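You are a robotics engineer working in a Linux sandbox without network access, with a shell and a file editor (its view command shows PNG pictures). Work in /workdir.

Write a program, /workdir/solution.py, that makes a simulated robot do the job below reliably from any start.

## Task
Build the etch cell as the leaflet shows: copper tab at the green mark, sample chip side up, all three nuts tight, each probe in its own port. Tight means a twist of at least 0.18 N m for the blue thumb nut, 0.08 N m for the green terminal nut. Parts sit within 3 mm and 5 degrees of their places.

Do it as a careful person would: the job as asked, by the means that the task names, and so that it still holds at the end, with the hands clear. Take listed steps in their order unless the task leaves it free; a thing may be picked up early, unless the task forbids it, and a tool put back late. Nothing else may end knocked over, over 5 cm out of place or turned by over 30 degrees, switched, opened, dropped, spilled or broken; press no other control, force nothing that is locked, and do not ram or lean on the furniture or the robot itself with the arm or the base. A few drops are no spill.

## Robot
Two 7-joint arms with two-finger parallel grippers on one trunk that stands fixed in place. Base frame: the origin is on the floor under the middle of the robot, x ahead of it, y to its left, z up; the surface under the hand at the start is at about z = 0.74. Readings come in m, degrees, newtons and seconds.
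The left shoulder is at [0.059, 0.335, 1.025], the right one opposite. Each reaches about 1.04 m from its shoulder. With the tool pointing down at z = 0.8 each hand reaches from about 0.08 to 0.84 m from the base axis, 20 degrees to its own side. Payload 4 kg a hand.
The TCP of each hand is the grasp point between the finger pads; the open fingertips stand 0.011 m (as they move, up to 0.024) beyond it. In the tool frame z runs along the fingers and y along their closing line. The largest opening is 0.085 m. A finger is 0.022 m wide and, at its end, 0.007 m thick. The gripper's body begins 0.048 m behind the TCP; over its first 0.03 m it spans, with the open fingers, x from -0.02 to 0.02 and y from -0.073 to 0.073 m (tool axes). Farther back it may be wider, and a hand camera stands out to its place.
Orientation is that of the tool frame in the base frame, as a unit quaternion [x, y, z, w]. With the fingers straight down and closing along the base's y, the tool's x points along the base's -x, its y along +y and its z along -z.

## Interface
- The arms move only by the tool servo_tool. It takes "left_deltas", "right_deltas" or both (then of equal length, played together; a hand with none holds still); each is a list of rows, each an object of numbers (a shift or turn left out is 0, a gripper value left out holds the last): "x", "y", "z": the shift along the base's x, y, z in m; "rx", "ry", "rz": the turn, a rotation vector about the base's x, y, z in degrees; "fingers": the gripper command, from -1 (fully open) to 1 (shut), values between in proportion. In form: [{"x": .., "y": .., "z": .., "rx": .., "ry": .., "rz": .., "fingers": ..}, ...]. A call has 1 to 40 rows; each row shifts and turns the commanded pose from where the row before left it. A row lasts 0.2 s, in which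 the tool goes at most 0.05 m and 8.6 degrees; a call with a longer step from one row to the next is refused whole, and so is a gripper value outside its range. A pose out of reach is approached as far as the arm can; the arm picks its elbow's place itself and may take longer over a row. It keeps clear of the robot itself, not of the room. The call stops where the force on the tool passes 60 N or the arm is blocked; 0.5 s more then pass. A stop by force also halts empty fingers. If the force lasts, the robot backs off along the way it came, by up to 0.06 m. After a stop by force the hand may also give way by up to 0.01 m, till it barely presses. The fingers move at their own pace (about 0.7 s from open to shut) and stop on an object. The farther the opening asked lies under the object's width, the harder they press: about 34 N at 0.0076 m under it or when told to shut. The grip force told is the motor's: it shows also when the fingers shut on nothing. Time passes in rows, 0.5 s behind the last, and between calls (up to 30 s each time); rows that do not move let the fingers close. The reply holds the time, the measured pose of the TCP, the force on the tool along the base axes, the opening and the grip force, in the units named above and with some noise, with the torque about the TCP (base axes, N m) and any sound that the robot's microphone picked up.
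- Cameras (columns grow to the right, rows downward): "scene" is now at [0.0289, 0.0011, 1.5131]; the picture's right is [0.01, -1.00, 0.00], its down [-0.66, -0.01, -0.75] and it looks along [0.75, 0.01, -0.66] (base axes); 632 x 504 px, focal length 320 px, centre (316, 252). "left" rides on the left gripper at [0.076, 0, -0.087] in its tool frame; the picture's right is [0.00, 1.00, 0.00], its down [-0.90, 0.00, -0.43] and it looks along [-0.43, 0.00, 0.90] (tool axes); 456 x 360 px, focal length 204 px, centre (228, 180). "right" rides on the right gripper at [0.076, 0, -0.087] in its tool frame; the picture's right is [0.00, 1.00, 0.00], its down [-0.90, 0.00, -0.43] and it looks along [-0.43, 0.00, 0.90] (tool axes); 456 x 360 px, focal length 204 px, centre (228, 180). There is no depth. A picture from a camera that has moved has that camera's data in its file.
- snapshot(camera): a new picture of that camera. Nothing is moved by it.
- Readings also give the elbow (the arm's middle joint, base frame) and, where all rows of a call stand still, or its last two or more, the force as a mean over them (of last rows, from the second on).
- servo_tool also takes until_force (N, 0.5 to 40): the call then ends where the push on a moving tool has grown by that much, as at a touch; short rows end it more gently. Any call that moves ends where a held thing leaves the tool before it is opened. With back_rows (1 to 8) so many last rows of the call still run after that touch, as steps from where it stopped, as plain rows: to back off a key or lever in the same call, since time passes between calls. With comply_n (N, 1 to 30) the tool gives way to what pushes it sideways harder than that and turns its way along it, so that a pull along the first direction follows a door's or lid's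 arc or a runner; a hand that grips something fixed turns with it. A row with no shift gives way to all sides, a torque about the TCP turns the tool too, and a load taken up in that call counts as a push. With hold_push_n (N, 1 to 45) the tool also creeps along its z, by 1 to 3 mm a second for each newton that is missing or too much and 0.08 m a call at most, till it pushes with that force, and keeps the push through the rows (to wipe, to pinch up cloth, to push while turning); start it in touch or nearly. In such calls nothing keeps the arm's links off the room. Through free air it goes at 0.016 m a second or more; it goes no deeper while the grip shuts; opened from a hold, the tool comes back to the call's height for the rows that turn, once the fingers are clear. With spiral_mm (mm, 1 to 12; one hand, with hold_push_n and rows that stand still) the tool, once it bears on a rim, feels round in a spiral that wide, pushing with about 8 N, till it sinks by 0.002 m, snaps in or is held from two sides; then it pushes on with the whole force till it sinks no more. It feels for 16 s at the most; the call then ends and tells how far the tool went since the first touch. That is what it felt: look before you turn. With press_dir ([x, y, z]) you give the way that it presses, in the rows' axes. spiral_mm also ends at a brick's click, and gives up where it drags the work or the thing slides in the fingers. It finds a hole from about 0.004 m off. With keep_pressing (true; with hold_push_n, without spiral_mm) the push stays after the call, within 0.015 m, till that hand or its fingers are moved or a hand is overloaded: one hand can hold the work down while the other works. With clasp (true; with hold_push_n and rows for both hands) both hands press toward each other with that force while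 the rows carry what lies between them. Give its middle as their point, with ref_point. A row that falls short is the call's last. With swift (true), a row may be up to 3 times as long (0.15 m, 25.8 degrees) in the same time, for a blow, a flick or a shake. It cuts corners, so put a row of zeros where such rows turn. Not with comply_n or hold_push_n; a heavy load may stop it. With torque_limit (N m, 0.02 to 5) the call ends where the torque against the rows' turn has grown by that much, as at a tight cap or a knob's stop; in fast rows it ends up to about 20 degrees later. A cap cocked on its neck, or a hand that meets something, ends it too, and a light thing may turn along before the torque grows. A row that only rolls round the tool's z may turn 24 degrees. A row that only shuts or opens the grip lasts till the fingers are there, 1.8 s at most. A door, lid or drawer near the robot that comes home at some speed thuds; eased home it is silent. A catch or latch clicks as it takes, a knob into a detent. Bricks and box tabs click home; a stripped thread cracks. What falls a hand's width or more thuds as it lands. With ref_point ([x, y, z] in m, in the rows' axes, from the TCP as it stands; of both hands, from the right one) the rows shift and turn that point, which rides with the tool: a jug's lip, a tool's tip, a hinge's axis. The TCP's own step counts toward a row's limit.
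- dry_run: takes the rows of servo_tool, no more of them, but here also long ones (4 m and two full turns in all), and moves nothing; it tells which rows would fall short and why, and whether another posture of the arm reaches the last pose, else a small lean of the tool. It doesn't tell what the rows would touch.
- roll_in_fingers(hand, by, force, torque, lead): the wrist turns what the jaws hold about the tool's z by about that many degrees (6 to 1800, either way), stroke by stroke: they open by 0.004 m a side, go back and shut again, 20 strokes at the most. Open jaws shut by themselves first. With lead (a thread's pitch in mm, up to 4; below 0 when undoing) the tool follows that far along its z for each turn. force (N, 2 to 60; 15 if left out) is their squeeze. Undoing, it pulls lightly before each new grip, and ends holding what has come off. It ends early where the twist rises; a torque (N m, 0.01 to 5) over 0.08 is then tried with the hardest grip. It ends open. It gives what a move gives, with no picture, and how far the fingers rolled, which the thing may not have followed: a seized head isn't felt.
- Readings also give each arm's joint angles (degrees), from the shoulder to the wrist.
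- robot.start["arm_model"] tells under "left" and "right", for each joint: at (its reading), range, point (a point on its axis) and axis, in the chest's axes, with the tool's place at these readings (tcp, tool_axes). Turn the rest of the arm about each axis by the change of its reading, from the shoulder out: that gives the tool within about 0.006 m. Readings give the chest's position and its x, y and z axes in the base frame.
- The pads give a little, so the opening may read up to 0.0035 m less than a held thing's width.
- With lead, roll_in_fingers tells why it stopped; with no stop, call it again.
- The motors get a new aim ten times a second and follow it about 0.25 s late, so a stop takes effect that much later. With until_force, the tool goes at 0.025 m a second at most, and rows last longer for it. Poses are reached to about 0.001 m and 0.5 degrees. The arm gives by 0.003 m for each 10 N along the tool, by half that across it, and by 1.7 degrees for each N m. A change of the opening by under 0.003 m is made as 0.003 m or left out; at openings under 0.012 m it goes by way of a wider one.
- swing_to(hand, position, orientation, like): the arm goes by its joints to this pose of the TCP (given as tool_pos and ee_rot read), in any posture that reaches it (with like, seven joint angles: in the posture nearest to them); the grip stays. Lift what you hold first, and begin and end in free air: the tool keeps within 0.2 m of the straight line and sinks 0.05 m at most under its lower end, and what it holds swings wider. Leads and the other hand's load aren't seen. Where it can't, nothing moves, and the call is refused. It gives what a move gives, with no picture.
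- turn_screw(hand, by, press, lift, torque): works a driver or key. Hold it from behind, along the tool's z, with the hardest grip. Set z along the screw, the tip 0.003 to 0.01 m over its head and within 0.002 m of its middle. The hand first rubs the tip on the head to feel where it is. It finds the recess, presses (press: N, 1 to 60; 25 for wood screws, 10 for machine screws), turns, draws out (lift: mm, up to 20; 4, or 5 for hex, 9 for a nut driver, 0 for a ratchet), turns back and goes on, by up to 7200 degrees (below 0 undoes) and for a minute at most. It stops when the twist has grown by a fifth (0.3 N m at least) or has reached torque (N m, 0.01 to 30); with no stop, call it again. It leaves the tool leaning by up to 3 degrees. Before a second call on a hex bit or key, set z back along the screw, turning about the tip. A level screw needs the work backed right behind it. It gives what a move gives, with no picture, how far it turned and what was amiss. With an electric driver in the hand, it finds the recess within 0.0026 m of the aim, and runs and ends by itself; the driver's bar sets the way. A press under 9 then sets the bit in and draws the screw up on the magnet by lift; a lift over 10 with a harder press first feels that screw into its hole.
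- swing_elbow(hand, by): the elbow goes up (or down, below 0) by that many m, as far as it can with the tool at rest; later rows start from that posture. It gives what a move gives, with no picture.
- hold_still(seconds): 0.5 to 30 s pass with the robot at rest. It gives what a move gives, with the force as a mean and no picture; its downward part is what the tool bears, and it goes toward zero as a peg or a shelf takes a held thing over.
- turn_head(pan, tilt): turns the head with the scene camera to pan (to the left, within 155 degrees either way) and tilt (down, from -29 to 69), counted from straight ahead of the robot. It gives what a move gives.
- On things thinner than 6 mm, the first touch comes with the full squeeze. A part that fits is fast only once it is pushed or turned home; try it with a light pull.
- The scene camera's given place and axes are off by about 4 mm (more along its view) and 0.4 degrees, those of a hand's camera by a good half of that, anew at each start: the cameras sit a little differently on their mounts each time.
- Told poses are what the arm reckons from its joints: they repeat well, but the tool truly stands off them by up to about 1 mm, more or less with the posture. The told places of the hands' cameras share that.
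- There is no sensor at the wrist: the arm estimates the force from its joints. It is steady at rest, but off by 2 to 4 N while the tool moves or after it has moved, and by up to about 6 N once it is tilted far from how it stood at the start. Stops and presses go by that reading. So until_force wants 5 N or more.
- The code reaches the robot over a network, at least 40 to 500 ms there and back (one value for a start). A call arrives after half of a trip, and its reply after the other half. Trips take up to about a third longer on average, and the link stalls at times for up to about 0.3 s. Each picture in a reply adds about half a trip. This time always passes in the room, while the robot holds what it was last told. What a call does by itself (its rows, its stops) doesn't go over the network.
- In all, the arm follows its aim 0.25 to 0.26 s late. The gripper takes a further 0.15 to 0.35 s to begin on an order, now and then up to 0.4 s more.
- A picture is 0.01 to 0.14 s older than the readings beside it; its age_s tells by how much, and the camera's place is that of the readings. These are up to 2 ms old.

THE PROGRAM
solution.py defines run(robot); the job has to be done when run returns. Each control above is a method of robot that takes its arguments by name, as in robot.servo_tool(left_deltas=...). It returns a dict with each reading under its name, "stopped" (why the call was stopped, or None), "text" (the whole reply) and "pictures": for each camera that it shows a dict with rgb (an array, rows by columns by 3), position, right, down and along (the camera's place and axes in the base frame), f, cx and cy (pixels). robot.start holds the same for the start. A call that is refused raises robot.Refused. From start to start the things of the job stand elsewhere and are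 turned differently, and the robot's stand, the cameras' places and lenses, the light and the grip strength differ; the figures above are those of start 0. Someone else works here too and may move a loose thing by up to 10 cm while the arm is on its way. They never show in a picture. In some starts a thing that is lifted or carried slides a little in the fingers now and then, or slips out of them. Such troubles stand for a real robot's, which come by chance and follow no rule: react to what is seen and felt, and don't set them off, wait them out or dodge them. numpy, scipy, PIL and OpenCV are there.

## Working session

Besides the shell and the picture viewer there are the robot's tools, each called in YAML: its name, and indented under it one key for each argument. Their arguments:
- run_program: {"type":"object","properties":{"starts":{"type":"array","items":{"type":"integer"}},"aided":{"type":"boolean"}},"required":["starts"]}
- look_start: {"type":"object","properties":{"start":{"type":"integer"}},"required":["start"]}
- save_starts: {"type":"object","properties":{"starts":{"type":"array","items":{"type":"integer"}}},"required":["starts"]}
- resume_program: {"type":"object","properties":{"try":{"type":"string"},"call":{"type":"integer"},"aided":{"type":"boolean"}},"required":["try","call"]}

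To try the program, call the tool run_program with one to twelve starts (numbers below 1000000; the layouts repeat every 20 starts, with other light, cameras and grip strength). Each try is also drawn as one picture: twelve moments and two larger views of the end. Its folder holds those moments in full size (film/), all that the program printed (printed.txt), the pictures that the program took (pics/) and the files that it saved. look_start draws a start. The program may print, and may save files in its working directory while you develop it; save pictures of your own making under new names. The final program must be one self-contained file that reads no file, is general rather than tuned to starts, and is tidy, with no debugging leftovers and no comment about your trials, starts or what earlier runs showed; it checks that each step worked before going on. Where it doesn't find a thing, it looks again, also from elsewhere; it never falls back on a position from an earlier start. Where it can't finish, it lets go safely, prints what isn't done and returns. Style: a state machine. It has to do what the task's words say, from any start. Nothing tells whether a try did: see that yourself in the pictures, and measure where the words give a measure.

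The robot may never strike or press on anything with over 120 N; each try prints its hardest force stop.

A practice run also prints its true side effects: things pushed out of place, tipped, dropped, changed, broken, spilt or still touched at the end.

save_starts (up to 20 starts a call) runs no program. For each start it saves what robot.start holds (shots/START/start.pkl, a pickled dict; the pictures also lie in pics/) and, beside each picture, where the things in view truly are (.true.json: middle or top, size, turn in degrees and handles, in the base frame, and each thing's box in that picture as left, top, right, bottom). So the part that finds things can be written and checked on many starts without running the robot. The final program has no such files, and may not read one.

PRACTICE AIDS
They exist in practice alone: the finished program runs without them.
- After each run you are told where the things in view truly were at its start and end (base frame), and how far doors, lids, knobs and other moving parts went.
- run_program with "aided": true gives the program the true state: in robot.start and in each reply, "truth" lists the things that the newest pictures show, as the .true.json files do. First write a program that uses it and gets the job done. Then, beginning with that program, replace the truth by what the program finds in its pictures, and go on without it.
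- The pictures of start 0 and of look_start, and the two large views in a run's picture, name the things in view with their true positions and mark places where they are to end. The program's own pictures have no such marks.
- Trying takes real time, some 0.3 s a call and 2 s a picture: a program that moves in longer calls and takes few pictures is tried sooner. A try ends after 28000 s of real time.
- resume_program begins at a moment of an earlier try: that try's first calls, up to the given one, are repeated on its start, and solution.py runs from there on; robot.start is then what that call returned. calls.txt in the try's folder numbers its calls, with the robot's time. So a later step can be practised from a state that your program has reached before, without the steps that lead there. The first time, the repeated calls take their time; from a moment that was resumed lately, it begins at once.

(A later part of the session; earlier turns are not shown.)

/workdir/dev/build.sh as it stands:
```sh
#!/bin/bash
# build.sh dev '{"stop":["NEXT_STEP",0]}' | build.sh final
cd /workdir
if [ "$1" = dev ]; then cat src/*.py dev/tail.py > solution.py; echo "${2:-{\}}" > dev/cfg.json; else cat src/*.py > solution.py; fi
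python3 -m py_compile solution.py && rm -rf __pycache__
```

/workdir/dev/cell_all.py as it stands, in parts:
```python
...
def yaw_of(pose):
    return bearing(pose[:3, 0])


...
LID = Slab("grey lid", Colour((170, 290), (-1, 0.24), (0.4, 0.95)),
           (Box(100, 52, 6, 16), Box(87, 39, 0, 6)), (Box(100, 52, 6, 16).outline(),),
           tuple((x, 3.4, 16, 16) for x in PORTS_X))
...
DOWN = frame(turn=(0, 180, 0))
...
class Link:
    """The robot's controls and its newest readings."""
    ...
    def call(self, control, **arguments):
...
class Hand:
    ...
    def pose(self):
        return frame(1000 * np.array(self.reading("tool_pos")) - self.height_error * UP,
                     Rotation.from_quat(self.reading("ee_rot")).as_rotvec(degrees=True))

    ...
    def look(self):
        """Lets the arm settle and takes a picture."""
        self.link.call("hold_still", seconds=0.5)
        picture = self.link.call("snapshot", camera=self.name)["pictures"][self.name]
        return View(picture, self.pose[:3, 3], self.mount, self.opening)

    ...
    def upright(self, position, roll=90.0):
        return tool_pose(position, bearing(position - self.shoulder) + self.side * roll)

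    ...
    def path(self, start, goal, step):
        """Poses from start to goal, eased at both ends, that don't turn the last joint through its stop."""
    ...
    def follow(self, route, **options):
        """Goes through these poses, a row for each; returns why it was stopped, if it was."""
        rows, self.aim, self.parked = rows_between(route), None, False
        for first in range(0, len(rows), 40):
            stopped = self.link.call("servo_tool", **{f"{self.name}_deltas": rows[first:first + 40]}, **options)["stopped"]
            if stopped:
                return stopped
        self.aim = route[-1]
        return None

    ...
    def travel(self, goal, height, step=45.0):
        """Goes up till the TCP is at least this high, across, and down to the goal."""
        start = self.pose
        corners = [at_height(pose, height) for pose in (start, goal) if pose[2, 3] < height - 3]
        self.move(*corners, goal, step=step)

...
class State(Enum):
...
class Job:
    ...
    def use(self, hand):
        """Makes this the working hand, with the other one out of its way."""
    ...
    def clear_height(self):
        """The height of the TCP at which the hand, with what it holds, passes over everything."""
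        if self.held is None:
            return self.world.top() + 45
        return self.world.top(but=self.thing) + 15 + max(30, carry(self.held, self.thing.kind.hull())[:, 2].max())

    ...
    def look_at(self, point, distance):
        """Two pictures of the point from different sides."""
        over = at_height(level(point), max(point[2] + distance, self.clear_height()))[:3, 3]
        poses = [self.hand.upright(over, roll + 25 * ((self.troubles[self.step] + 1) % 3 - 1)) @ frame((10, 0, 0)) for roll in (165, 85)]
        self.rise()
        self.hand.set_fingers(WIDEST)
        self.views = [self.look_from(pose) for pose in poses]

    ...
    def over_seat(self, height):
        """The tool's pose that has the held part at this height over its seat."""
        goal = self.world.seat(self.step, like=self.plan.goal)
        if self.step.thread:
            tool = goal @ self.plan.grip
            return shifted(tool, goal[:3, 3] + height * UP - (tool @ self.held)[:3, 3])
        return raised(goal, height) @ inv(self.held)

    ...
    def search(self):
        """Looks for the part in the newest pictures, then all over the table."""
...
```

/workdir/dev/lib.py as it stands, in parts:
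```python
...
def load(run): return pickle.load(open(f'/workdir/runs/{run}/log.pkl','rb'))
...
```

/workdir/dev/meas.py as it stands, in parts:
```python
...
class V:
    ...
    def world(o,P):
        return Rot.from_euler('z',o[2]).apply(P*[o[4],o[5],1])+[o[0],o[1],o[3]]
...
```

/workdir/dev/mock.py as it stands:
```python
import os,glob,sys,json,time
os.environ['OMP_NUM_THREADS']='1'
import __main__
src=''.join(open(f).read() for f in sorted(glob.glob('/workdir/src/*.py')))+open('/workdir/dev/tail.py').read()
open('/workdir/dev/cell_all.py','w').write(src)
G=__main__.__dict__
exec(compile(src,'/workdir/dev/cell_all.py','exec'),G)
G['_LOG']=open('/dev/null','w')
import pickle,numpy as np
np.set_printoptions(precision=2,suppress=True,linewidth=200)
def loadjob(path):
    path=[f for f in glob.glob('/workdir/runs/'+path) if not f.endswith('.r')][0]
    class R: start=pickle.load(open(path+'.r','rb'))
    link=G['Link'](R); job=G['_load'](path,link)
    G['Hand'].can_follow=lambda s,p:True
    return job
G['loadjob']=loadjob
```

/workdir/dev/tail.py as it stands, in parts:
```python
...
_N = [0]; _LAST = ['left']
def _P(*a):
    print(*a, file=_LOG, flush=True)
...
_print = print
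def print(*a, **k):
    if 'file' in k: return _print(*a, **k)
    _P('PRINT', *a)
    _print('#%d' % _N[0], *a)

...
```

```bash
cd /workdir/dev; cat > t14.py <<'E'
import mock,glob,os,pickle,sys
B=sys.argv[1]
for d in sorted(glob.glob('/workdir/runs/%s_*'%B)):
    st=[f for f in sorted(glob.glob(d+'/states/*')) if not f.endswith('.r')]
    log=open(d+'/log.txt').read()
    for f in st:
        if not f.endswith('INSERT'): continue
        job=loadjob(f[len('/workdir/runs/'):]); n=int(os.path.basename(f)[:4])
        if isinstance(job.step.kind,Slab) and job.step.kind is not LID: continue
        want=job.over_seat(job.step.entry); now=job.hand.pose; R=want[:3,:3].T
        import re
        seq=[]
        for k in range(n+1,n+7):
            m=re.search(r'  #%d (hold|t\d+ servo .*? pos) (\[.*?\]) F (\[.*?\])(.*)'%k,log)
            if m and 'open' in m.group(4) and ' n1 ' in m.group(1): break
            if m: p=np.array(eval(m.group(2))); e=R@(p-want[:3,3]); seq.append('(%.1f %.1f z%.0f)%s'%(e[0],e[1],-e[2],'*' if 'STOP' in m.group(4) else ''))
        e=R@(now-want)[:3,3]; a=R@(job.hand.aim-want)[:3,3] if job.hand.aim is not None else [9,9]
        _print(d[-7:],n,job.step.kind.name[:10],job.hand.name[0],'yaw%4.0f'%yaw_of(want@DOWN),'aim (%.1f %.1f) hover (%.1f %.1f)'%(a[0],a[1],e[0],e[1]),*seq)
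E
python3 t14.py 018
```

```text
start20 166 purple chi r yaw -75 aim (0.2 -0.1) hover (0.4 0.4) (0.2 -0.2 z-2) (0.3 -0.2 z-2)
start20 284 orange rin r yaw -90 aim (0.4 0.0) hover (-0.3 -0.2) (0.3 0.3 z-8) (0.3 0.3 z-7) (0.4 -0.4 z-22) (0.1 -0.1 z-24)
start20 323 orange rin r yaw -90 aim (0.4 0.1) hover (0.1 0.2) (0.4 0.7 z-1)* (0.6 1.0 z-0) (0.4 0.5 z11) (-264.3 -39.0 z39) (-264.2 -38.1 z-63)
start20 357 orange rin r yaw -90 aim (-0.2 -0.2) hover (-0.3 -0.3) (-0.3 0.2 z-6) (-0.1 0.3 z-6) (-0.1 0.2 z-22) (-0.3 0.4 z-23)
start20 411 blue thumb r yaw -75 aim (-0.2 -0.3) hover (0.5 -0.2) (0.3 -0.2 z-6) (0.2 -0.2 z-6)
start20 465 blue thumb r yaw -90 aim (0.2 0.1) hover (0.0 -0.5) (0.4 -0.3 z-7) (0.5 -0.1 z-6)
start20 547 green term r yaw   0 aim (0.2 -0.2) hover (-0.3 -0.0) (-0.4 -0.2 z-6) (-0.5 -0.2 z-6) (-0.4 -0.6 z-7)* (-0.2 -0.6 z-8) (-0.2 -0.4 z-8)
start20 728 grey lid r yaw -91 aim (-0.6 -0.0) hover (0.1 0.2) (0.1 0.2 z-4) (0.1 0.2 z-4)
start20 773 yellow pro r yaw -90 aim (0.8 -0.2) hover (0.7 -0.4) (-0.3 -0.2 z-6) (-0.3 -0.2 z-6) (-3.9 -0.3 z-40) (-4.3 -0.0 z-43)
start20 812 black prob r yaw -90 aim (0.8 -0.1) hover (0.4 -0.0) (-0.2 0.1 z-6) (-0.5 0.1 z-6) (-3.9 0.4 z-40) (-4.1 0.1 z-43)
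start20 851 blue probe r yaw -90 aim (1.3 -0.1) hover (1.0 -0.4) (-0.7 -0.2 z-6) (-0.4 -0.2 z-6) (-7.0 -0.3 z-39) (-7.6 -0.0 z-43)
start20 899 red probe r yaw -90 aim (0.2 0.2) hover (0.1 -0.3) (0.3 0.4 z-1)* (-0.5 0.3 z-1) (1.0 0.4 z11) (2.3 0.3 z47) (2.2 0.3 z47)
start20 918 red probe r yaw -90 aim (0.9 0.3) hover (2.1 -0.0) (1.0 -0.3 z-1) (1.0 -0.3 z-1) (-0.9 0.5 z7) (-2.7 -0.2 z48) (-2.6 -0.1 z47)
start20 937 red probe r yaw -90 aim (1.4 -0.1) hover (2.5 -0.4) (2.1 -0.8 z-3)* (1.9 -0.3 z-3) (0.1 0.3 z11) (-324.4 92.7 z27) (-318.7 114.2 z-76)*
start21 196 purple chi r yaw -90 aim (-0.0 -0.1) hover (0.2 -0.8) (0.0 -0.0 z-3) (0.0 -0.1 z-3)
start21 314 orange rin r yaw -90 aim (0.7 0.1) hover (0.7 -0.0) (0.1 -0.0 z-7) (0.1 0.1 z-7) (-1.5 -0.7 z-22) (-1.9 0.1 z-24)
start21 353 orange rin r yaw -90 aim (-0.1 0.0) hover (-0.2 0.3) (0.4 0.2 z-8) (0.5 0.5 z-7) (-0.4 -0.4 z-23) (-0.5 0.2 z-25)
start21 422 blue thumb l yaw  90 aim (0.2 -0.2) hover (-0.1 -0.2) (0.3 -0.3 z-7) (0.3 -0.3 z-7)
start21 480 blue thumb r yaw -90 aim (0.4 -0.3) hover (0.4 0.5) (0.8 0.4 z-1)* (0.9 0.4 z-1) (0.9 0.0 z10) (-266.9 -132.7 z35) (-266.2 -132.1 z-64)
start21 517 blue thumb r yaw -90 aim (-0.1 -0.1) hover (0.2 -0.5) (0.4 0.1 z-6) (0.0 0.1 z-6)
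start39 173 purple chi r yaw -90 aim (0.1 -0.0) hover (0.1 0.1) (0.6 -0.3 z-3) (0.7 -0.3 z-2)
start39 291 orange rin r yaw -90 aim (0.3 -0.2) hover (-0.1 0.2) (0.3 -0.1 z-8) (0.4 -0.1 z-8) (0.3 0.1 z-23) (0.4 0.1 z-24)
start39 330 orange rin r yaw -90 aim (-1.0 -0.3) hover (-0.7 0.2) (0.1 0.2 z-7) (0.2 0.2 z-7) (0.2 0.5 z-23) (0.1 -0.6 z-25)
start39 369 blue thumb r yaw -75 aim (0.0 -0.0) hover (0.0 -0.3) (0.3 0.6 z-6) (0.3 0.6 z-6)
start39 420 blue thumb r yaw -90 aim (-0.3 -0.3) hover (-0.6 0.2) (-0.4 -0.0 z-7) (-0.3 0.1 z-6)
start39 499 green term r yaw   0 aim (0.1 0.0) hover (0.4 -0.5) (-0.2 0.1 z-8)* (-0.2 0.1 z-8) (-0.2 0.1 z-8) (0.7 -0.3 z-9) (0.4 0.2 z-9)
start39 708 grey lid r yaw -94 aim (-0.8 -0.1) hover (-0.9 0.5) (-0.5 0.3 z-6) (-0.5 0.3 z-6)
start39 746 yellow pro r yaw -90 aim (1.1 0.0) hover (0.9 0.2) (-1.2 0.6 z-7) (-1.0 0.6 z-6) (-6.9 -0.2 z-41) (-7.2 0.1 z-42)
start39 794 black prob r yaw -90 aim (-0.1 -0.3) hover (0.2 0.1) (0.2 0.1 z-0)* (0.3 0.1 z-0) (-0.2 0.3 z10) (-2.7 0.2 z46) (-2.8 0.2 z46)
start39 813 black prob r yaw -90 aim (0.3 -0.0) hover (1.1 0.1) (1.0 0.6 z-2)* (1.5 -0.2 z-2) (-2.3 -0.0 z10) (-10.5 -0.0 z42) (-10.2 -0.2 z42)
start39 832 black prob r yaw -90 aim (-0.5 0.1) hover (-0.7 0.1) (1.9 0.4 z-3) (1.9 0.3 z-3) (-1.5 0.2 z5) (-308.4 44.7 z-33) (-296.2 74.2 z-84)
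```

```bash
cd /workdir/dev; cat > p3.py <<'E'
_TRUTH={t['name']+str(i):t for i,t in enumerate(job.link.readings['truth'])}
def _collect(self):
    out=[]; seen=[]
    items=[t for t in _ALL if any(w in t['name'] for w in ('nut','ring','chip','sample')) and 'plate' not in t['name']]
    items.sort(key=lambda t:-t['centre'][1])
    for t in items:
        p=1000*np.array(t['centre'])
        if any(norm(p-q)<12 for q in seen): continue
        seen.append(p)
        try:
            self.use(min(self.hands,key=lambda h:norm(p-h.shoulder)))
            self.look_at(p+np.array((2,-2,0)),100)
            now=[u for u in self.link.readings['truth'] if u['name']==t['name']]
            u=min(now,key=lambda u:norm(1000*np.array(u['centre'])-p)) if now else t
            out.append(([v.n for v in self.views],u))
        except Trouble as e: _P('trouble',e)
    _pk.dump(out,open('looks.pkl','wb')); _pk.dump(_ALL,open('truth.pkl','wb'))
    # scatter
    self.use(self.hands[1]); h=self.hand; rng=np.random.default_rng(1); rows=[]
    top=h.upright(self.world.base.pose[:3,3]+(0,-86,150)); h.travel(top,self.clear_height())
    def go(d,n,**k):
        self.link.call('servo_tool',right_deltas=[dict(zip('xyz',map(float,np.array(d)/1000/n)))]*n,**k); return h.pose[:3,3].copy()
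    cmd=h.pose[:3,3].copy()
    for trial in range(4):
        for d,n in [((*rng.normal(0,.5,2),-30),8),((*rng.normal(0,.4,2),-4),3),((0,0,-1),1),((0,0,-2),2),((0,0,-2),2),((0,0,-4),4),((*rng.normal(0,.4,2),0),1),((0,0,-2),2),((0,0,-2),2),((0,0,47),5)]:
            cmd=cmd+d; rows.append((d,go(d,n,until_force=15)-cmd))
    _pk.dump(rows,open('scatter.pkl','wb'))
    return State.DONE
_ALL=list(job.link.readings['truth'])
_c2=Link.call
def _tc(self,control,**kw):
    r=_c2(self,control,**kw)
    if control=='snapshot' and _N[0]<70:
        for t in r.get('truth',[]):
            if not any(u['name']==t['name'] and norm(np.subtract(u['centre'],t['centre']))<.012 for u in _ALL): _ALL.append(t)
    return r
Link.call=_tc
Job.next_step=_collect
E
./build.sh dev '{"patch":"/workdir/dev/p3.py"}'
```

```text
(no output)
```

run_program:
  starts: [101,104,105,106,108,109,110,111,112,113,114,118]
  aided: true

```text
start 101: the program ran to its end; ended at 265 s after 138 calls; force stops 0; side effects: none; picture: runs/019_start101/film.png
truly, at the start (base frame, m): etch cell base middle [0.667, -0.028, 0.779], turned -89.0 degrees; copper contact plate middle [0.576, 0.301, 0.765], turned -98.0 degrees; beige sample plate middle [0.672, 0.235, 0.761], turned -90.0 degrees; purple chip sample middle [0.525, 0.155, 0.753], turned -90.0 degrees; black seal plate middle [0.75, 0.235, 0.758], turned -90.0 degrees; white cell body middle [0.685, -0.295, 0.775], turned -90.0 degrees; orange spacer ring middle [0.608, -0.341, 0.75], turned 25.0 degrees; orange spacer ring middle [0.58, -0.394, 0.75], turned -122.0 degrees; grey cell lid middle [0.595, -0.233, 0.756], turned -90.0 degrees; red counter electrode middle [0.762, -0.317, 0.787], turned -90.0 degrees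; blue reference electrode middle [0.762, -0.229, 0.787], turned -90.0 degrees; black heat probe middle [0.762, -0.361, 0.787], turned -90.0 degrees; yellow gas tube middle [0.762, -0.273, 0.787], turned -90.0 degrees; blue thumb nut middle [0.535, -0.323, 0.756], turned 90.0 degrees; blue thumb nut middle [0.535, -0.381, 0.756], turned 90.0 degrees; green terminal nut middle [0.466, 0.357, 0.75], turned 79.0 degrees
truly, at the end (base frame, m): etch cell base middle [0.667, -0.028, 0.779], turned -89.0 degrees; copper contact plate middle [0.576, 0.301, 0.765], turned -98.0 degrees; beige sample plate middle [0.672, 0.235, 0.761], turned -90.0 degrees; purple chip sample middle [0.525, 0.155, 0.753], turned -90.0 degrees; black seal plate middle [0.75, 0.235, 0.758], turned -90.0 degrees; white cell body middle [0.685, -0.295, 0.775], turned -90.0 degrees; orange spacer ring middle [0.608, -0.341, 0.75], turned 25.0 degrees; grey cell lid middle [0.595, -0.233, 0.756], turned -90.0 degrees; blue reference electrode middle [0.762, -0.229, 0.787], turned -90.0 degrees; yellow gas tube middle [0.762, -0.273, 0.787], turned -90.0 degrees; blue thumb nut middle [0.535, -0.323, 0.756], turned 90.0 degrees; blue thumb nut middle [0.535, -0.381, 0.756], turned 90.0 degrees; green terminal nut middle [0.466, 0.357, 0.75], turned 79.0 degrees; probe parts board middle [0.64, -0.295, 0.767], turned -90.0 degrees; etch cell leaflet middle [0.916, -0.066, 0.873], turned -92.0 degrees; plate parts board middle [0.64, 0.235, 0.748], turned -90.0 degrees
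not found in survey ['beige sample plate']
steps done 0 calls 138 real 353 cpu 27 MB 128

start 104: the program ran to its end; ended at 252 s after 138 calls; force stops 0; side effects: none; picture: runs/019_start104/film.png
truly, at the start (base frame, m): etch cell base middle [0.644, 0.017, 0.779], turned -93.0 degrees; copper contact plate middle [0.571, 0.285, 0.765], turned -90.0 degrees; beige sample plate middle [0.672, 0.285, 0.761], turned -90.0 degrees; purple chip sample middle [0.525, 0.205, 0.753], turned -90.0 degrees; black seal plate middle [0.75, 0.285, 0.758], turned -90.0 degrees; white cell body middle [0.685, -0.245, 0.775], turned -90.0 degrees; orange spacer ring middle [0.526, -0.225, 0.75], turned -12.0 degrees; orange spacer ring middle [0.605, -0.342, 0.75], turned -146.0 degrees; grey cell lid middle [0.595, -0.183, 0.756], turned -90.0 degrees; red counter electrode middle [0.762, -0.267, 0.787], turned -90.0 degrees; blue reference electrode middle [0.762, -0.179, 0.787], turned -90.0 degrees; black heat probe middle [0.762, -0.311, 0.787], turned -90.0 degrees; yellow gas tube middle [0.762, -0.223, 0.787], turned -90.0 degrees; blue thumb nut middle [0.532, -0.302, 0.756], turned -175.0 degrees; blue thumb nut middle [0.511, -0.351, 0.756], turned 54.0 degrees; green terminal nut middle [0.687, 0.431, 0.75], turned 4.0 degrees
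truly, at the end (base frame, m): etch cell base middle [0.644, 0.017, 0.779], turned -93.0 degrees; copper contact plate middle [0.571, 0.285, 0.765], turned -90.0 degrees; beige sample plate middle [0.672, 0.285, 0.761], turned -90.0 degrees; purple chip sample middle [0.525, 0.205, 0.753], turned -90.0 degrees; black seal plate middle [0.75, 0.285, 0.758], turned -90.0 degrees; white cell body middle [0.685, -0.245, 0.775], turned -90.0 degrees; orange spacer ring middle [0.526, -0.225, 0.75], turned -12.0 degrees; orange spacer ring middle [0.605, -0.342, 0.75], turned -146.0 degrees; grey cell lid middle [0.595, -0.183, 0.756], turned -90.0 degrees; red counter electrode middle [0.762, -0.267, 0.787], turned -90.0 degrees; blue reference electrode middle [0.762, -0.179, 0.787], turned -90.0 degrees; black heat probe middle [0.762, -0.311, 0.787], turned -90.0 degrees; yellow gas tube middle [0.762, -0.223, 0.787], turned -90.0 degrees; blue thumb nut middle [0.532, -0.302, 0.756], turned -175.0 degrees; blue thumb nut middle [0.511, -0.351, 0.756], turned 54.0 degrees; green terminal nut middle [0.687, 0.431, 0.75], turned 4.0 degrees
steps done 0 calls 138 real 360 cpu 29 MB 128

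start 105: the program ran to its end; ended at 263 s after 138 calls; force stops 0; side effects: none; picture: runs/019_start105/film.png
truly, at the start (base frame, m): etch cell base middle [0.644, -0.023, 0.779], turned -95.0 degrees; copper contact plate middle [0.567, 0.264, 0.765], turned -87.0 degrees; beige sample plate middle [0.668, 0.269, 0.761], turned -87.0 degrees; purple chip sample middle [0.525, 0.182, 0.753], turned -87.0 degrees; black seal plate middle [0.746, 0.273, 0.758], turned -87.0 degrees; white cell body middle [0.685, -0.295, 0.775], turned -90.0 degrees; orange spacer ring middle [0.574, -0.312, 0.75], turned -8.0 degrees; orange spacer ring middle [0.6, -0.397, 0.75], turned -21.0 degrees; grey cell lid middle [0.595, -0.233, 0.756], turned -90.0 degrees; red counter electrode middle [0.762, -0.317, 0.787], turned -90.0 degrees; blue reference electrode middle [0.762, -0.229, 0.787], turned -90.0 degrees; black heat probe middle [0.762, -0.361, 0.787], turned -90.0 degrees; yellow gas tube middle [0.762, -0.273, 0.787], turned -90.0 degrees; blue thumb nut middle [0.48, -0.363, 0.75], turned -111.0 degrees; blue thumb nut middle [0.535, -0.381, 0.756], turned 90.0 degrees; green terminal nut middle [0.517, 0.342, 0.756], turned 93.0 degrees
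truly, at the end (base frame, m): etch cell base middle [0.644, -0.023, 0.779], turned -95.0 degrees; copper contact plate middle [0.567, 0.264, 0.765], turned -87.0 degrees; beige sample plate middle [0.668, 0.269, 0.761], turned -87.0 degrees; purple chip sample middle [0.525, 0.182, 0.753], turned -87.0 degrees; black seal plate middle [0.746, 0.273, 0.758], turned -87.0 degrees; white cell body middle [0.685, -0.295, 0.775], turned -90.0 degrees; orange spacer ring middle [0.574, -0.312, 0.75], turned -8.0 degrees; orange spacer ring middle [0.6, -0.397, 0.75], turned -21.0 degrees; grey cell lid middle [0.595, -0.233, 0.756], turned -90.0 degrees; blue reference electrode middle [0.762, -0.229, 0.787], turned -90.0 degrees; black heat probe middle [0.762, -0.361, 0.787], turned -90.0 degrees; yellow gas tube middle [0.762, -0.273, 0.787], turned -90.0 degrees; blue thumb nut middle [0.48, -0.363, 0.75], turned -111.0 degrees; blue thumb nut middle [0.535, -0.381, 0.756], turned 90.0 degrees; green terminal nut middle [0.517, 0.342, 0.756], turned 93.0 degrees; probe parts board middle [0.64, -0.295, 0.767], turned -90.0 degrees
steps done 0 calls 138 real 371 cpu 30 MB 127

start 106: the program ran to its end; ended at 284 s after 138 calls; force stops 0; side effects: none; picture: runs/019_start106/film.png
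truly, at the start (base frame, m): etch cell base middle [0.668, -0.092, 0.779], turned -90.0 degrees; copper contact plate middle [0.553, 0.298, 0.761], turned 98.0 degrees; beige sample plate middle [0.672, 0.185, 0.761], turned -90.0 degrees; purple chip sample middle [0.525, 0.105, 0.753], turned -90.0 degrees; black seal plate middle [0.75, 0.185, 0.758], turned -90.0 degrees; white cell body middle [0.685, -0.345, 0.775], turned -90.0 degrees; orange spacer ring middle [0.6, -0.373, 0.75], turned -90.0 degrees; orange spacer ring middle [0.6, -0.429, 0.75], turned -90.0 degrees; grey cell lid middle [0.595, -0.283, 0.756], turned -90.0 degrees; red counter electrode middle [0.762, -0.367, 0.787], turned -90.0 degrees; blue reference electrode middle [0.762, -0.279, 0.787], turned -90.0 degrees; black heat probe middle [0.762, -0.411, 0.787], turned -90.0 degrees; yellow gas tube middle [0.762, -0.323, 0.787], turned -90.0 degrees; blue thumb nut middle [0.515, -0.336, 0.756], turned 99.0 degrees; blue thumb nut middle [0.613, -0.527, 0.748], turned -94.0 degrees; green terminal nut middle [0.813, 0.155, 0.75], turned 78.0 degrees
truly, at the end (base frame, m): etch cell base middle [0.668, -0.092, 0.779], turned -90.0 degrees; copper contact plate middle [0.553, 0.298, 0.761], turned 98.0 degrees; beige sample plate middle [0.672, 0.185, 0.761], turned -90.0 degrees; purple chip sample middle [0.525, 0.105, 0.753], turned -90.0 degrees; black seal plate middle [0.75, 0.185, 0.758], turned -90.0 degrees; white cell body middle [0.685, -0.345, 0.775], turned -90.0 degrees; orange spacer ring middle [0.6, -0.373, 0.75], turned -90.0 degrees; orange spacer ring middle [0.6, -0.429, 0.75], turned -90.0 degrees; grey cell lid middle [0.595, -0.283, 0.756], turned -90.0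 degrees; red counter electrode middle [0.762, -0.367, 0.787], turned -90.0 degrees; blue reference electrode middle [0.762, -0.279, 0.787], turned -90.0 degrees; black heat probe middle [0.762, -0.411, 0.787], turned -90.0 degrees; yellow gas tube middle [0.762, -0.323, 0.787], turned -90.0 degrees; blue thumb nut middle [0.515, -0.336, 0.756], turned 99.0 degrees; blue thumb nut middle [0.613, -0.527, 0.748], turned -94.0 degrees; green terminal nut middle [0.813, 0.155, 0.75], turned 78.0 degrees
steps done 0 calls 138 real 377 cpu 29 MB 128

start 108: the program ran to its end; ended at 276 s after 138 calls; force stops 0; side effects: none; picture: runs/019_start108/film.png
truly, at the start (base frame, m): etch cell base middle [0.639, -0.025, 0.779], turned -94.0 degrees; copper contact plate middle [0.571, 0.235, 0.765], turned -90.0 degrees; beige sample plate middle [0.672, 0.235, 0.761], turned -90.0 degrees; purple chip sample middle [0.525, 0.155, 0.753], turned -90.0 degrees; black seal plate middle [0.75, 0.235, 0.758], turned -90.0 degrees; white cell body middle [0.685, -0.295, 0.775], turned -90.0 degrees; orange spacer ring middle [0.6, -0.326, 0.75], turned 32.0 degrees; grey cell lid middle [0.595, -0.233, 0.756], turned -90.0 degrees; red counter electrode middle [0.762, -0.317, 0.787], turned -90.0 degrees; blue reference electrode middle [0.762, -0.229, 0.787], turned -90.0 degrees; black heat probe middle [0.762, -0.361, 0.787], turned -90.0 degrees; yellow gas tube middle [0.762, -0.273, 0.787], turned -90.0 degrees; blue thumb nut middle [0.528, -0.369, 0.756], turned 2.0 degrees; blue thumb nut middle [0.576, -0.398, 0.756], turned -78.0 degrees; green terminal nut middle [0.48, 0.306, 0.75], turned 81.0 degrees; probe parts board middle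 [0.64, -0.295, 0.767], turned -90.0 degrees
truly, at the end (base frame, m): etch cell base middle [0.639, -0.025, 0.779], turned -94.0 degrees; copper contact plate middle [0.571, 0.235, 0.765], turned -90.0 degrees; beige sample plate middle [0.672, 0.235, 0.761], turned -90.0 degrees; purple chip sample middle [0.525, 0.155, 0.753], turned -90.0 degrees; black seal plate middle [0.75, 0.235, 0.758], turned -90.0 degrees; white cell body middle [0.685, -0.295, 0.775], turned -90.0 degrees; orange spacer ring middle [0.6, -0.326, 0.75], turned 32.0 degrees; grey cell lid middle [0.595, -0.233, 0.756], turned -90.0 degrees; blue reference electrode middle [0.762, -0.229, 0.787], turned -90.0 degrees; blue thumb nut middle [0.528, -0.369, 0.756], turned 2.0 degrees; blue thumb nut middle [0.576, -0.398, 0.756], turned -78.0 degrees; green terminal nut middle [0.48, 0.306, 0.75], turned 81.0 degrees; probe parts board middle [0.64, -0.295, 0.767], turned -90.0 degrees; etch cell leaflet middle [0.913, 0.017, 0.873], turned -87.0 degrees; plate parts board middle [0.64, 0.235, 0.748], turned -90.0 degrees
not found in survey ['beige sample plate', 'orange ring']
steps done 0 calls 138 real 415 cpu 39 MB 128

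start 109: the program ran to its end; ended at 263 s after 138 calls; force stops 0; side effects: none; picture: runs/019_start109/film.png
truly, at the start (base frame, m): etch cell base middle [0.65, -0.072, 0.779], turned -89.0 degrees; copper contact plate middle [0.523, 0.217, 0.76], turned 0.0 degrees; beige sample plate middle [0.667, 0.233, 0.761], turned -86.0 degrees; purple chip sample middle [0.525, 0.143, 0.753], turned -86.0 degrees; black seal plate middle [0.745, 0.238, 0.758], turned -86.0 degrees; white cell body middle [0.685, -0.345, 0.775], turned -90.0 degrees; orange spacer ring middle [0.708, -0.478, 0.742], turned 104.0 degrees; orange spacer ring middle [0.599, -0.382, 0.75], turned 55.0 degrees; grey cell lid middle [0.595, -0.283, 0.756], turned -90.0 degrees; red counter electrode middle [0.762, -0.367, 0.787], turned -90.0 degrees; blue reference electrode middle [0.762, -0.279, 0.787], turned -90.0 degrees; black heat probe middle [0.762, -0.411, 0.787], turned -90.0 degrees; yellow gas tube middle [0.762, -0.323, 0.787], turned -90.0 degrees; blue thumb nut middle [0.535, -0.373, 0.756], turned 90.0 degrees; blue thumb nut middle [0.535, -0.431, 0.756], turned 90.0 degrees; green terminal nut middle [0.515, 0.303, 0.756], turned 94.0 degrees
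truly, at the end (base frame, m): etch cell base middle [0.65, -0.072, 0.779], turned -89.0 degrees; copper contact plate middle [0.523, 0.217, 0.76], turned 0.0 degrees; beige sample plate middle [0.667, 0.233, 0.761], turned -86.0 degrees; purple chip sample middle [0.525, 0.143, 0.753], turned -86.0 degrees; black seal plate middle [0.745, 0.238, 0.758], turned -86.0 degrees; white cell body middle [0.685, -0.345, 0.775], turned -90.0 degrees; orange spacer ring middle [0.599, -0.382, 0.75], turned 55.0 degrees; grey cell lid middle [0.595, -0.283, 0.756], turned -90.0 degrees; blue reference electrode middle [0.762, -0.279, 0.787], turned -90.0 degrees; yellow gas tube middle [0.762, -0.323, 0.787], turned -90.0 degrees; blue thumb nut middle [0.535, -0.373, 0.756], turned 90.0 degrees; blue thumb nut middle [0.535, -0.431, 0.756], turned 90.0 degrees; green terminal nut middle [0.515, 0.303, 0.756], turned 94.0 degrees; probe parts board middle [0.64, -0.345, 0.767], turned -90.0 degrees; etch cell leaflet middle [0.913, -0.081, 0.873], turned -92.0 degrees; plate parts board middle [0.635, 0.231, 0.748], turned -86.0 degrees
steps done 0 calls 138 real 368 cpu 33 MB 128

start 110: the program ran to its end; ended at 262 s after 138 calls; force stops 0; side effects: none; picture: runs/019_start110/film.png
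truly, at the start (base frame, m): etch cell base middle [0.687, -0.033, 0.779], turned -85.0 degrees; copper contact plate middle [0.483, 0.213, 0.76], turned 0.0 degrees; beige sample plate middle [0.672, 0.235, 0.761], turned -90.0 degrees; purple chip sample middle [0.525, 0.155, 0.753], turned -90.0 degrees; black seal plate middle [0.75, 0.235, 0.758], turned -90.0 degrees; white cell body middle [0.685, -0.295, 0.775], turned -90.0 degrees; orange spacer ring middle [0.76, -0.394, 0.75], turned 8.0 degrees; orange spacer ring middle [0.534, -0.24, 0.75], turned -158.0 degrees; grey cell lid middle [0.595, -0.233, 0.756], turned -90.0 degrees; red counter electrode middle [0.762, -0.317, 0.787], turned -90.0 degrees; blue reference electrode middle [0.762, -0.229, 0.787], turned -90.0 degrees; black heat probe middle [0.762, -0.361, 0.787], turned -90.0 degrees; yellow gas tube middle [0.762, -0.273, 0.787], turned -90.0 degrees; blue thumb nut middle [0.594, -0.329, 0.756], turned 46.0 degrees; blue thumb nut middle [0.507, -0.371, 0.756], turned -142.0 degrees; green terminal nut middle [0.494, 0.384, 0.75], turned -171.0 degrees
truly, at the end (base frame, m): etch cell base middle [0.687, -0.033, 0.779], turned -85.0 degrees; copper contact plate middle [0.483, 0.213, 0.76], turned 0.0 degrees; beige sample plate middle [0.672, 0.235, 0.761], turned -90.0 degrees; purple chip sample middle [0.525, 0.155, 0.753], turned -90.0 degrees; black seal plate middle [0.75, 0.235, 0.758], turned -90.0 degrees; white cell body middle [0.685, -0.295, 0.775], turned -90.0 degrees; orange spacer ring middle [0.534, -0.24, 0.75], turned -158.0 degrees; grey cell lid middle [0.595, -0.233, 0.756], turned -90.0 degrees; red counter electrode middle [0.762, -0.317, 0.787],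 turned -90.0 degrees; blue reference electrode middle [0.762, -0.229, 0.787], turned -90.0 degrees; yellow gas tube middle [0.762, -0.273, 0.787], turned -90.0 degrees; blue thumb nut middle [0.594, -0.329, 0.756], turned 46.0 degrees; blue thumb nut middle [0.507, -0.371, 0.756], turned -142.0 degrees; green terminal nut middle [0.494, 0.384, 0.75], turned -171.0 degrees; probe parts board middle [0.64, -0.295, 0.767], turned -90.0 degrees; etch cell leaflet middle [0.909, 0.016, 0.873], turned -91.0 degrees
steps done 0 calls 138 real 348 cpu 27 MB 128

start 111: the program ran to its end; ended at 289 s after 138 calls; force stops 0; side effects: none; picture: runs/019_start111/film.png
truly, at the start (base frame, m): etch cell base middle [0.642, -0.025, 0.779], turned -91.0 degrees; copper contact plate middle [0.564, 0.257, 0.765], turned -86.0 degrees; beige sample plate middle [0.664, 0.264, 0.761], turned -86.0 degrees; purple chip sample middle [0.523, 0.174, 0.753], turned -86.0 degrees; black seal plate middle [0.742, 0.269, 0.758], turned -86.0 degrees; white cell body middle [0.685, -0.295, 0.775], turned -90.0 degrees; orange spacer ring middle [0.528, -0.251, 0.75], turned -157.0 degrees; orange spacer ring middle [0.6, -0.379, 0.75], turned -90.0 degrees; grey cell lid middle [0.595, -0.233, 0.756], turned -90.0 degrees; red counter electrode middle [0.762, -0.317, 0.787], turned -90.0 degrees; blue reference electrode middle [0.762, -0.229, 0.787], turned -90.0 degrees; black heat probe middle [0.762, -0.361, 0.787], turned -90.0 degrees; yellow gas tube middle [0.762, -0.273, 0.787], turned -90.0 degrees; blue thumb nut middle [0.479, -0.266, 0.75], turned 56.0 degrees; blue thumb nut middle [0.508, -0.383, 0.756], turned 102.0 degrees; green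 terminal nut middle [0.496, 0.258, 0.756], turned 0.0 degrees
truly, at the end (base frame, m): etch cell base middle [0.642, -0.025, 0.779], turned -91.0 degrees; copper contact plate middle [0.564, 0.257, 0.765], turned -86.0 degrees; beige sample plate middle [0.664, 0.264, 0.761], turned -86.0 degrees; purple chip sample middle [0.523, 0.174, 0.753], turned -86.0 degrees; black seal plate middle [0.742, 0.269, 0.758], turned -86.0 degrees; white cell body middle [0.685, -0.295, 0.775], turned -90.0 degrees; orange spacer ring middle [0.528, -0.251, 0.75], turned -157.0 degrees; orange spacer ring middle [0.6, -0.379, 0.75], turned -90.0 degrees; grey cell lid middle [0.595, -0.233, 0.756], turned -90.0 degrees; blue reference electrode middle [0.762, -0.229, 0.787], turned -90.0 degrees; yellow gas tube middle [0.762, -0.273, 0.787], turned -90.0 degrees; blue thumb nut middle [0.479, -0.266, 0.75], turned 56.0 degrees; blue thumb nut middle [0.508, -0.383, 0.756], turned 102.0 degrees; green terminal nut middle [0.496, 0.258, 0.756], turned 0.0 degrees; probe parts board middle [0.64, -0.295, 0.767], turned -90.0 degrees; etch cell leaflet middle [0.922, -0.054, 0.873], turned -90.0 degrees
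steps done 0 calls 138 real 382 cpu 26 MB 127

start 112: the program ran to its end; ended at 256 s after 138 calls; force stops 0; side effects: none; picture: runs/019_start112/film.png
truly, at the start (base frame, m): etch cell base middle [0.66, -0.034, 0.779], turned -86.0 degrees; copper contact plate middle [0.571, 0.235, 0.765], turned -90.0 degrees; beige sample plate middle [0.672, 0.235, 0.761], turned -90.0 degrees; purple chip sample middle [0.525, 0.155, 0.753], turned -90.0 degrees; black seal plate middle [0.75, 0.235, 0.758], turned -90.0 degrees; white cell body middle [0.685, -0.295, 0.775], turned -90.0 degrees; orange spacer ring middle [0.67, -0.428, 0.742], turned -124.0 degrees; orange spacer ring middle [0.541, -0.248, 0.75], turned 79.0 degrees; grey cell lid middle [0.595, -0.233, 0.756], turned -90.0 degrees; red counter electrode middle [0.762, -0.317, 0.787], turned -90.0 degrees; blue reference electrode middle [0.762, -0.229, 0.787], turned -90.0 degrees; black heat probe middle [0.762, -0.361, 0.787], turned -90.0 degrees; yellow gas tube middle [0.762, -0.273, 0.787], turned -90.0 degrees; blue thumb nut middle [0.506, -0.335, 0.756], turned -87.0 degrees; blue thumb nut middle [0.484, -0.423, 0.75], turned -86.0 degrees; green terminal nut middle [0.464, 0.339, 0.75], turned 99.0 degrees
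truly, at the end (base frame, m): etch cell base middle [0.66, -0.034, 0.779], turned -86.0 degrees; copper contact plate middle [0.571, 0.235, 0.765], turned -90.0 degrees; beige sample plate middle [0.672, 0.235, 0.761], turned -90.0 degrees; purple chip sample middle [0.525, 0.155, 0.753], turned -90.0 degrees; black seal plate middle [0.75, 0.235, 0.758], turned -90.0 degrees; white cell body middle [0.685, -0.295, 0.775], turned -90.0 degrees; orange spacer ring middle [0.541, -0.248, 0.75], turned 79.0 degrees; grey cell lid middle [0.595, -0.233, 0.756], turned -90.0 degrees; red counter electrode middle [0.762, -0.317, 0.787], turned -90.0 degrees; blue reference electrode middle [0.762, -0.229, 0.787], turned -90.0 degrees; yellow gas tube middle [0.762, -0.273, 0.787], turned -90.0 degrees; blue thumb nut middle [0.506, -0.335, 0.756], turned -87.0 degrees; blue thumb nut middle [0.484, -0.423, 0.75], turned -86.0 degrees; green terminal nut middle [0.464, 0.339, 0.75], turned 99.0 degrees; probe parts board middle [0.64, -0.295, 0.767], turned -90.0 degrees; etch cell leaflet middle [0.911, -0.043, 0.873], turned -91.0 degrees
not found in survey ['beige sample plate']
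steps done 0 calls 138 real 373 cpu 29 MB 128

start 113: the program ran to its end; ended at 256 s after 138 calls; force stops 0; side effects: none; picture: runs/019_start113/film.png
truly, at the start (base frame, m): etch cell base middle [0.63, -0.076, 0.779], turned -94.0 degrees; copper contact plate middle [0.571, 0.185, 0.765], turned -90.0 degrees; beige sample plate middle [0.672, 0.185, 0.761], turned -90.0 degrees; purple chip sample middle [0.525, 0.105, 0.753], turned -90.0 degrees; black seal plate middle [0.75, 0.185, 0.758], turned -90.0 degrees; white cell body middle [0.685, -0.345, 0.775], turned -90.0 degrees; orange spacer ring middle [0.578, -0.402, 0.75], turned -20.0 degrees; orange spacer ring middle [0.617, -0.441, 0.75], turned 7.0 degrees; grey cell lid middle [0.595, -0.283, 0.756], turned -90.0 degrees; red counter electrode middle [0.762, -0.367, 0.787], turned -90.0 degrees; blue reference electrode middle [0.762, -0.279, 0.787], turned -90.0 degrees; black heat probe middle [0.762, -0.411, 0.787], turned -90.0 degrees; yellow gas tube middle [0.762, -0.323, 0.787], turned -90.0 degrees; blue thumb nut middle [0.535, -0.373, 0.756], turned 90.0 degrees; blue thumb nut middle [0.535, -0.431, 0.756], turned 90.0 degrees; green terminal nut middle [0.689, 0.329, 0.75], turned -18.0 degrees
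truly, at the end (base frame, m): etch cell base middle [0.63, -0.076, 0.779], turned -94.0 degrees; copper contact plate middle [0.571, 0.185, 0.765], turned -90.0 degrees; beige sample plate middle [0.672, 0.185, 0.761], turned -90.0 degrees; purple chip sample middle [0.525, 0.105, 0.753], turned -90.0 degrees; black seal plate middle [0.75, 0.185, 0.758], turned -90.0 degrees; white cell body middle [0.685, -0.345, 0.775], turned -90.0 degrees; orange spacer ring middle [0.578, -0.402, 0.75], turned -20.0 degrees; orange spacer ring middle [0.617, -0.441, 0.75], turned 7.0 degrees; grey cell lid middle [0.595, -0.283, 0.756], turned -90.0 degrees; blue reference electrode middle [0.762, -0.279, 0.787], turned -90.0 degrees; yellow gas tube middle [0.762, -0.323, 0.787], turned -90.0 degrees; blue thumb nut middle [0.535, -0.373, 0.756], turned 90.0 degrees; blue thumb nut middle [0.535, -0.431, 0.756], turned 90.0 degrees; green terminal nut middle [0.689, 0.329, 0.75], turned -18.0 degrees; probe parts board middle [0.64, -0.345, 0.767], turned -90.0 degrees; etch cell leaflet middle [0.915, -0.052, 0.873], turned -92.0 degrees
steps done 0 calls 138 real 363 cpu 28 MB 128

start 114: the program ran to its end; ended at 250 s after 138 calls; force stops 0; side effects: none; picture: runs/019_start114/film.png
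truly, at the start (base frame, m): etch cell base middle [0.636, -0.068, 0.779], turned -91.0 degrees; copper contact plate middle [0.568, 0.216, 0.765], turned -94.0 degrees; beige sample plate middle [0.668, 0.209, 0.761], turned -94.0 degrees; purple chip sample middle [0.516, 0.14, 0.753], turned -94.0 degrees; black seal plate middle [0.746, 0.203, 0.758], turned -94.0 degrees; white cell body middle [0.685, -0.345, 0.775], turned -90.0 degrees; orange spacer ring middle [0.532, -0.287, 0.75], turned 45.0 degrees; orange spacer ring middle [0.618, -0.402, 0.75], turned -117.0 degrees; grey cell lid middle [0.595, -0.283, 0.756], turned -90.0 degrees; red counter electrode middle [0.762, -0.367, 0.787], turned -90.0 degrees; blue reference electrode middle [0.762, -0.279, 0.787], turned -90.0 degrees; black heat probe middle [0.762, -0.411, 0.787], turned -90.0 degrees; yellow gas tube middle [0.762, -0.323, 0.787], turned -90.0 degrees; blue thumb nut middle [0.479, -0.311, 0.75], turned 87.0 degrees; blue thumb nut middle [0.557, -0.434, 0.756], turned -154.0 degrees; green terminal nut middle [0.528, 0.299, 0.756], turned 86.0 degrees
truly, at the end (base frame, m): etch cell base middle [0.636, -0.068, 0.779], turned -91.0 degrees; copper contact plate middle [0.568, 0.216, 0.765], turned -94.0 degrees; beige sample plate middle [0.668, 0.209, 0.761], turned -94.0 degrees; purple chip sample middle [0.516, 0.14, 0.753], turned -94.0 degrees; black seal plate middle [0.746, 0.203, 0.758], turned -94.0 degrees; white cell body middle [0.685, -0.345, 0.775], turned -90.0 degrees; orange spacer ring middle [0.532, -0.287, 0.75], turned 45.0 degrees; orange spacer ring middle [0.618, -0.402, 0.75], turned -117.0 degrees; grey cell lid middle [0.595, -0.283, 0.756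], turned -90.0 degrees; blue reference electrode middle [0.762, -0.279, 0.787], turned -90.0 degrees; yellow gas tube middle [0.762, -0.323, 0.787], turned -90.0 degrees; blue thumb nut middle [0.479, -0.311, 0.75], turned 87.0 degrees; blue thumb nut middle [0.557, -0.434, 0.756], turned -154.0 degrees; green terminal nut middle [0.528, 0.299, 0.756], turned 86.0 degrees; probe parts board middle [0.64, -0.345, 0.767], turned -90.0 degrees; etch cell leaflet middle [0.921, -0.082, 0.873], turned -89.0 degrees
steps done 0 calls 138 real 371 cpu 31 MB 127

start 118: the program ran to its end; ended at 257 s after 138 calls; force stops 0; side effects: none; picture: runs/019_start118/film.png
truly, at the start (base frame, m): etch cell base middle [0.646, 0.068, 0.779], turned -93.0 degrees; copper contact plate middle [0.571, 0.335, 0.765], turned -90.0 degrees; beige sample plate middle [0.672, 0.335, 0.761], turned -90.0 degrees; purple chip sample middle [0.525, 0.255, 0.753], turned -90.0 degrees; black seal plate middle [0.75, 0.335, 0.758], turned -90.0 degrees; white cell body middle [0.685, -0.195, 0.775], turned -90.0 degrees; orange spacer ring middle [0.607, -0.233, 0.75], turned -176.0 degrees; orange spacer ring middle [0.521, -0.169, 0.75], turned 57.0 degrees; grey cell lid middle [0.595, -0.133, 0.756], turned -90.0 degrees; red counter electrode middle [0.762, -0.217, 0.787], turned -90.0 degrees; blue reference electrode middle [0.762, -0.129, 0.787], turned -90.0 degrees; black heat probe middle [0.762, -0.261, 0.787], turned -90.0 degrees; yellow gas tube middle [0.762, -0.173, 0.787], turned -90.0 degrees; blue thumb nut middle [0.536, -0.287, 0.756], turned 22.0 degrees; blue thumb nut middle [0.464, -0.315, 0.752], turned -12.0 degrees; green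 terminal nut middle [0.466, 0.399, 0.75], turned -78.0 degrees
truly, at the end (base frame, m): etch cell base middle [0.646, 0.068, 0.779], turned -93.0 degrees; copper contact plate middle [0.571, 0.335, 0.765], turned -90.0 degrees; beige sample plate middle [0.672, 0.335, 0.761], turned -90.0 degrees; purple chip sample middle [0.525, 0.255, 0.753], turned -90.0 degrees; black seal plate middle [0.75, 0.335, 0.758], turned -90.0 degrees; white cell body middle [0.685, -0.195, 0.775], turned -90.0 degrees; orange spacer ring middle [0.607, -0.233, 0.75], turned -176.0 degrees; orange spacer ring middle [0.521, -0.169, 0.75], turned 57.0 degrees; grey cell lid middle [0.595, -0.133, 0.756], turned -90.0 degrees; red counter electrode middle [0.762, -0.217, 0.787], turned -90.0 degrees; blue reference electrode middle [0.762, -0.129, 0.787], turned -90.0 degrees; yellow gas tube middle [0.762, -0.173, 0.787], turned -90.0 degrees; blue thumb nut middle [0.536, -0.287, 0.756], turned 22.0 degrees; blue thumb nut middle [0.464, -0.315, 0.752], turned -12.0 degrees; green terminal nut middle [0.466, 0.399, 0.75], turned -78.0 degrees; probe parts board middle [0.64, -0.195, 0.767], turned -90.0 degrees
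steps done 0 calls 138 real 389 cpu 37 MB 128
```

```bash
cd /workdir/dev; python3 - <<'E'
import pickle,glob,numpy as np
np.set_printoptions(precision=2,suppress=True,linewidth=200)
A=np.array([[e for d,e in pickle.load(open(f,'rb'))] for f in sorted(glob.glob('../runs/019_*/scatter.pkl'))]).reshape(-1,4,10,3)
A=A-A.mean(axis=(1,2),keepdims=True)
names=['lat+-30','lat+-4','-1','-2','-2','-4','lat only','-2','-2','+47']
for i,n in enumerate(names):
    print('%-9s'%n,'mean',A[:,:,i].mean(axis=(0,1)),'sd',A[:,:,i].std(axis=(0,1)),'change sd',(A[:,:,i]-A[:,:,i-1]).std(axis=(0,1)), 'rad95 %.2f'%np.percentile(np.linalg.norm(A[:,:,i,:2],axis=2),95))
print(A[0,0,:,:2].T);print(A[1,1,:,:2].T);print(A[5,2,:,:2].T)
E
```

```text
lat+-30   mean [ 0.06 -0.03 -0.31] sd [0.34 0.27 0.43] change sd [0.28 0.37 0.32] rad95 0.65
lat+-4    mean [0.06 0.   0.08] sd [0.38 0.36 0.46] change sd [0.28 0.37 0.44] rad95 0.84
-1        mean [0.05 0.03 0.1 ] sd [0.33 0.32 0.39] change sd [0.18 0.23 0.3 ] rad95 0.76
-2        mean [-0.    0.05 -0.12] sd [0.34 0.35 0.43] change sd [0.17 0.33 0.41] rad95 0.89
-2        mean [-0.   -0.04 -0.1 ] sd [0.38 0.32 0.44] change sd [0.3  0.36 0.39] rad95 0.86
-4        mean [ 0.03  0.01 -0.01] sd [0.4  0.24 0.4 ] change sd [0.23 0.33 0.49] rad95 0.81
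lat only  mean [-0.14 -0.04  0.13] sd [0.37 0.29 0.38] change sd [0.25 0.27 0.14] rad95 0.80
-2        mean [-0.01 -0.07 -0.09] sd [0.36 0.28 0.39] change sd [0.31 0.31 0.36] rad95 0.77
-2        mean [ 0.03  0.01 -0.13] sd [0.35 0.27 0.38] change sd [0.25 0.3  0.33] rad95 0.70
+47       mean [-0.07  0.07  0.45] sd [0.36 0.33 0.42] change sd [0.28 0.39 0.25] rad95 0.76
[[ 0.27 -0.06 -0.16 -0.16 -0.56 -0.16 -0.62 -0.42 -0.52 -0.42]
 [-0.35  0.47  0.17  0.87  0.17  0.27  0.19  0.29  0.19 -0.01]]
[[-0.23 -0.18 -0.28 -0.18 -0.18  0.02  0.01  0.11 -0.19  0.01]
 [-0.52 -0.54 -0.54 -0.34 -0.24 -0.04 -0.16  0.04 -0.06 -0.36]]
[[ 0.21 -0.1   0.   -0.1   0.1  -0.2  -0.11  0.29  0.39  0.29]
 [-0.23 -0.17 -0.47 -0.17 -0.27 -0.17  0.05  0.15  0.05 -0.25]]
```

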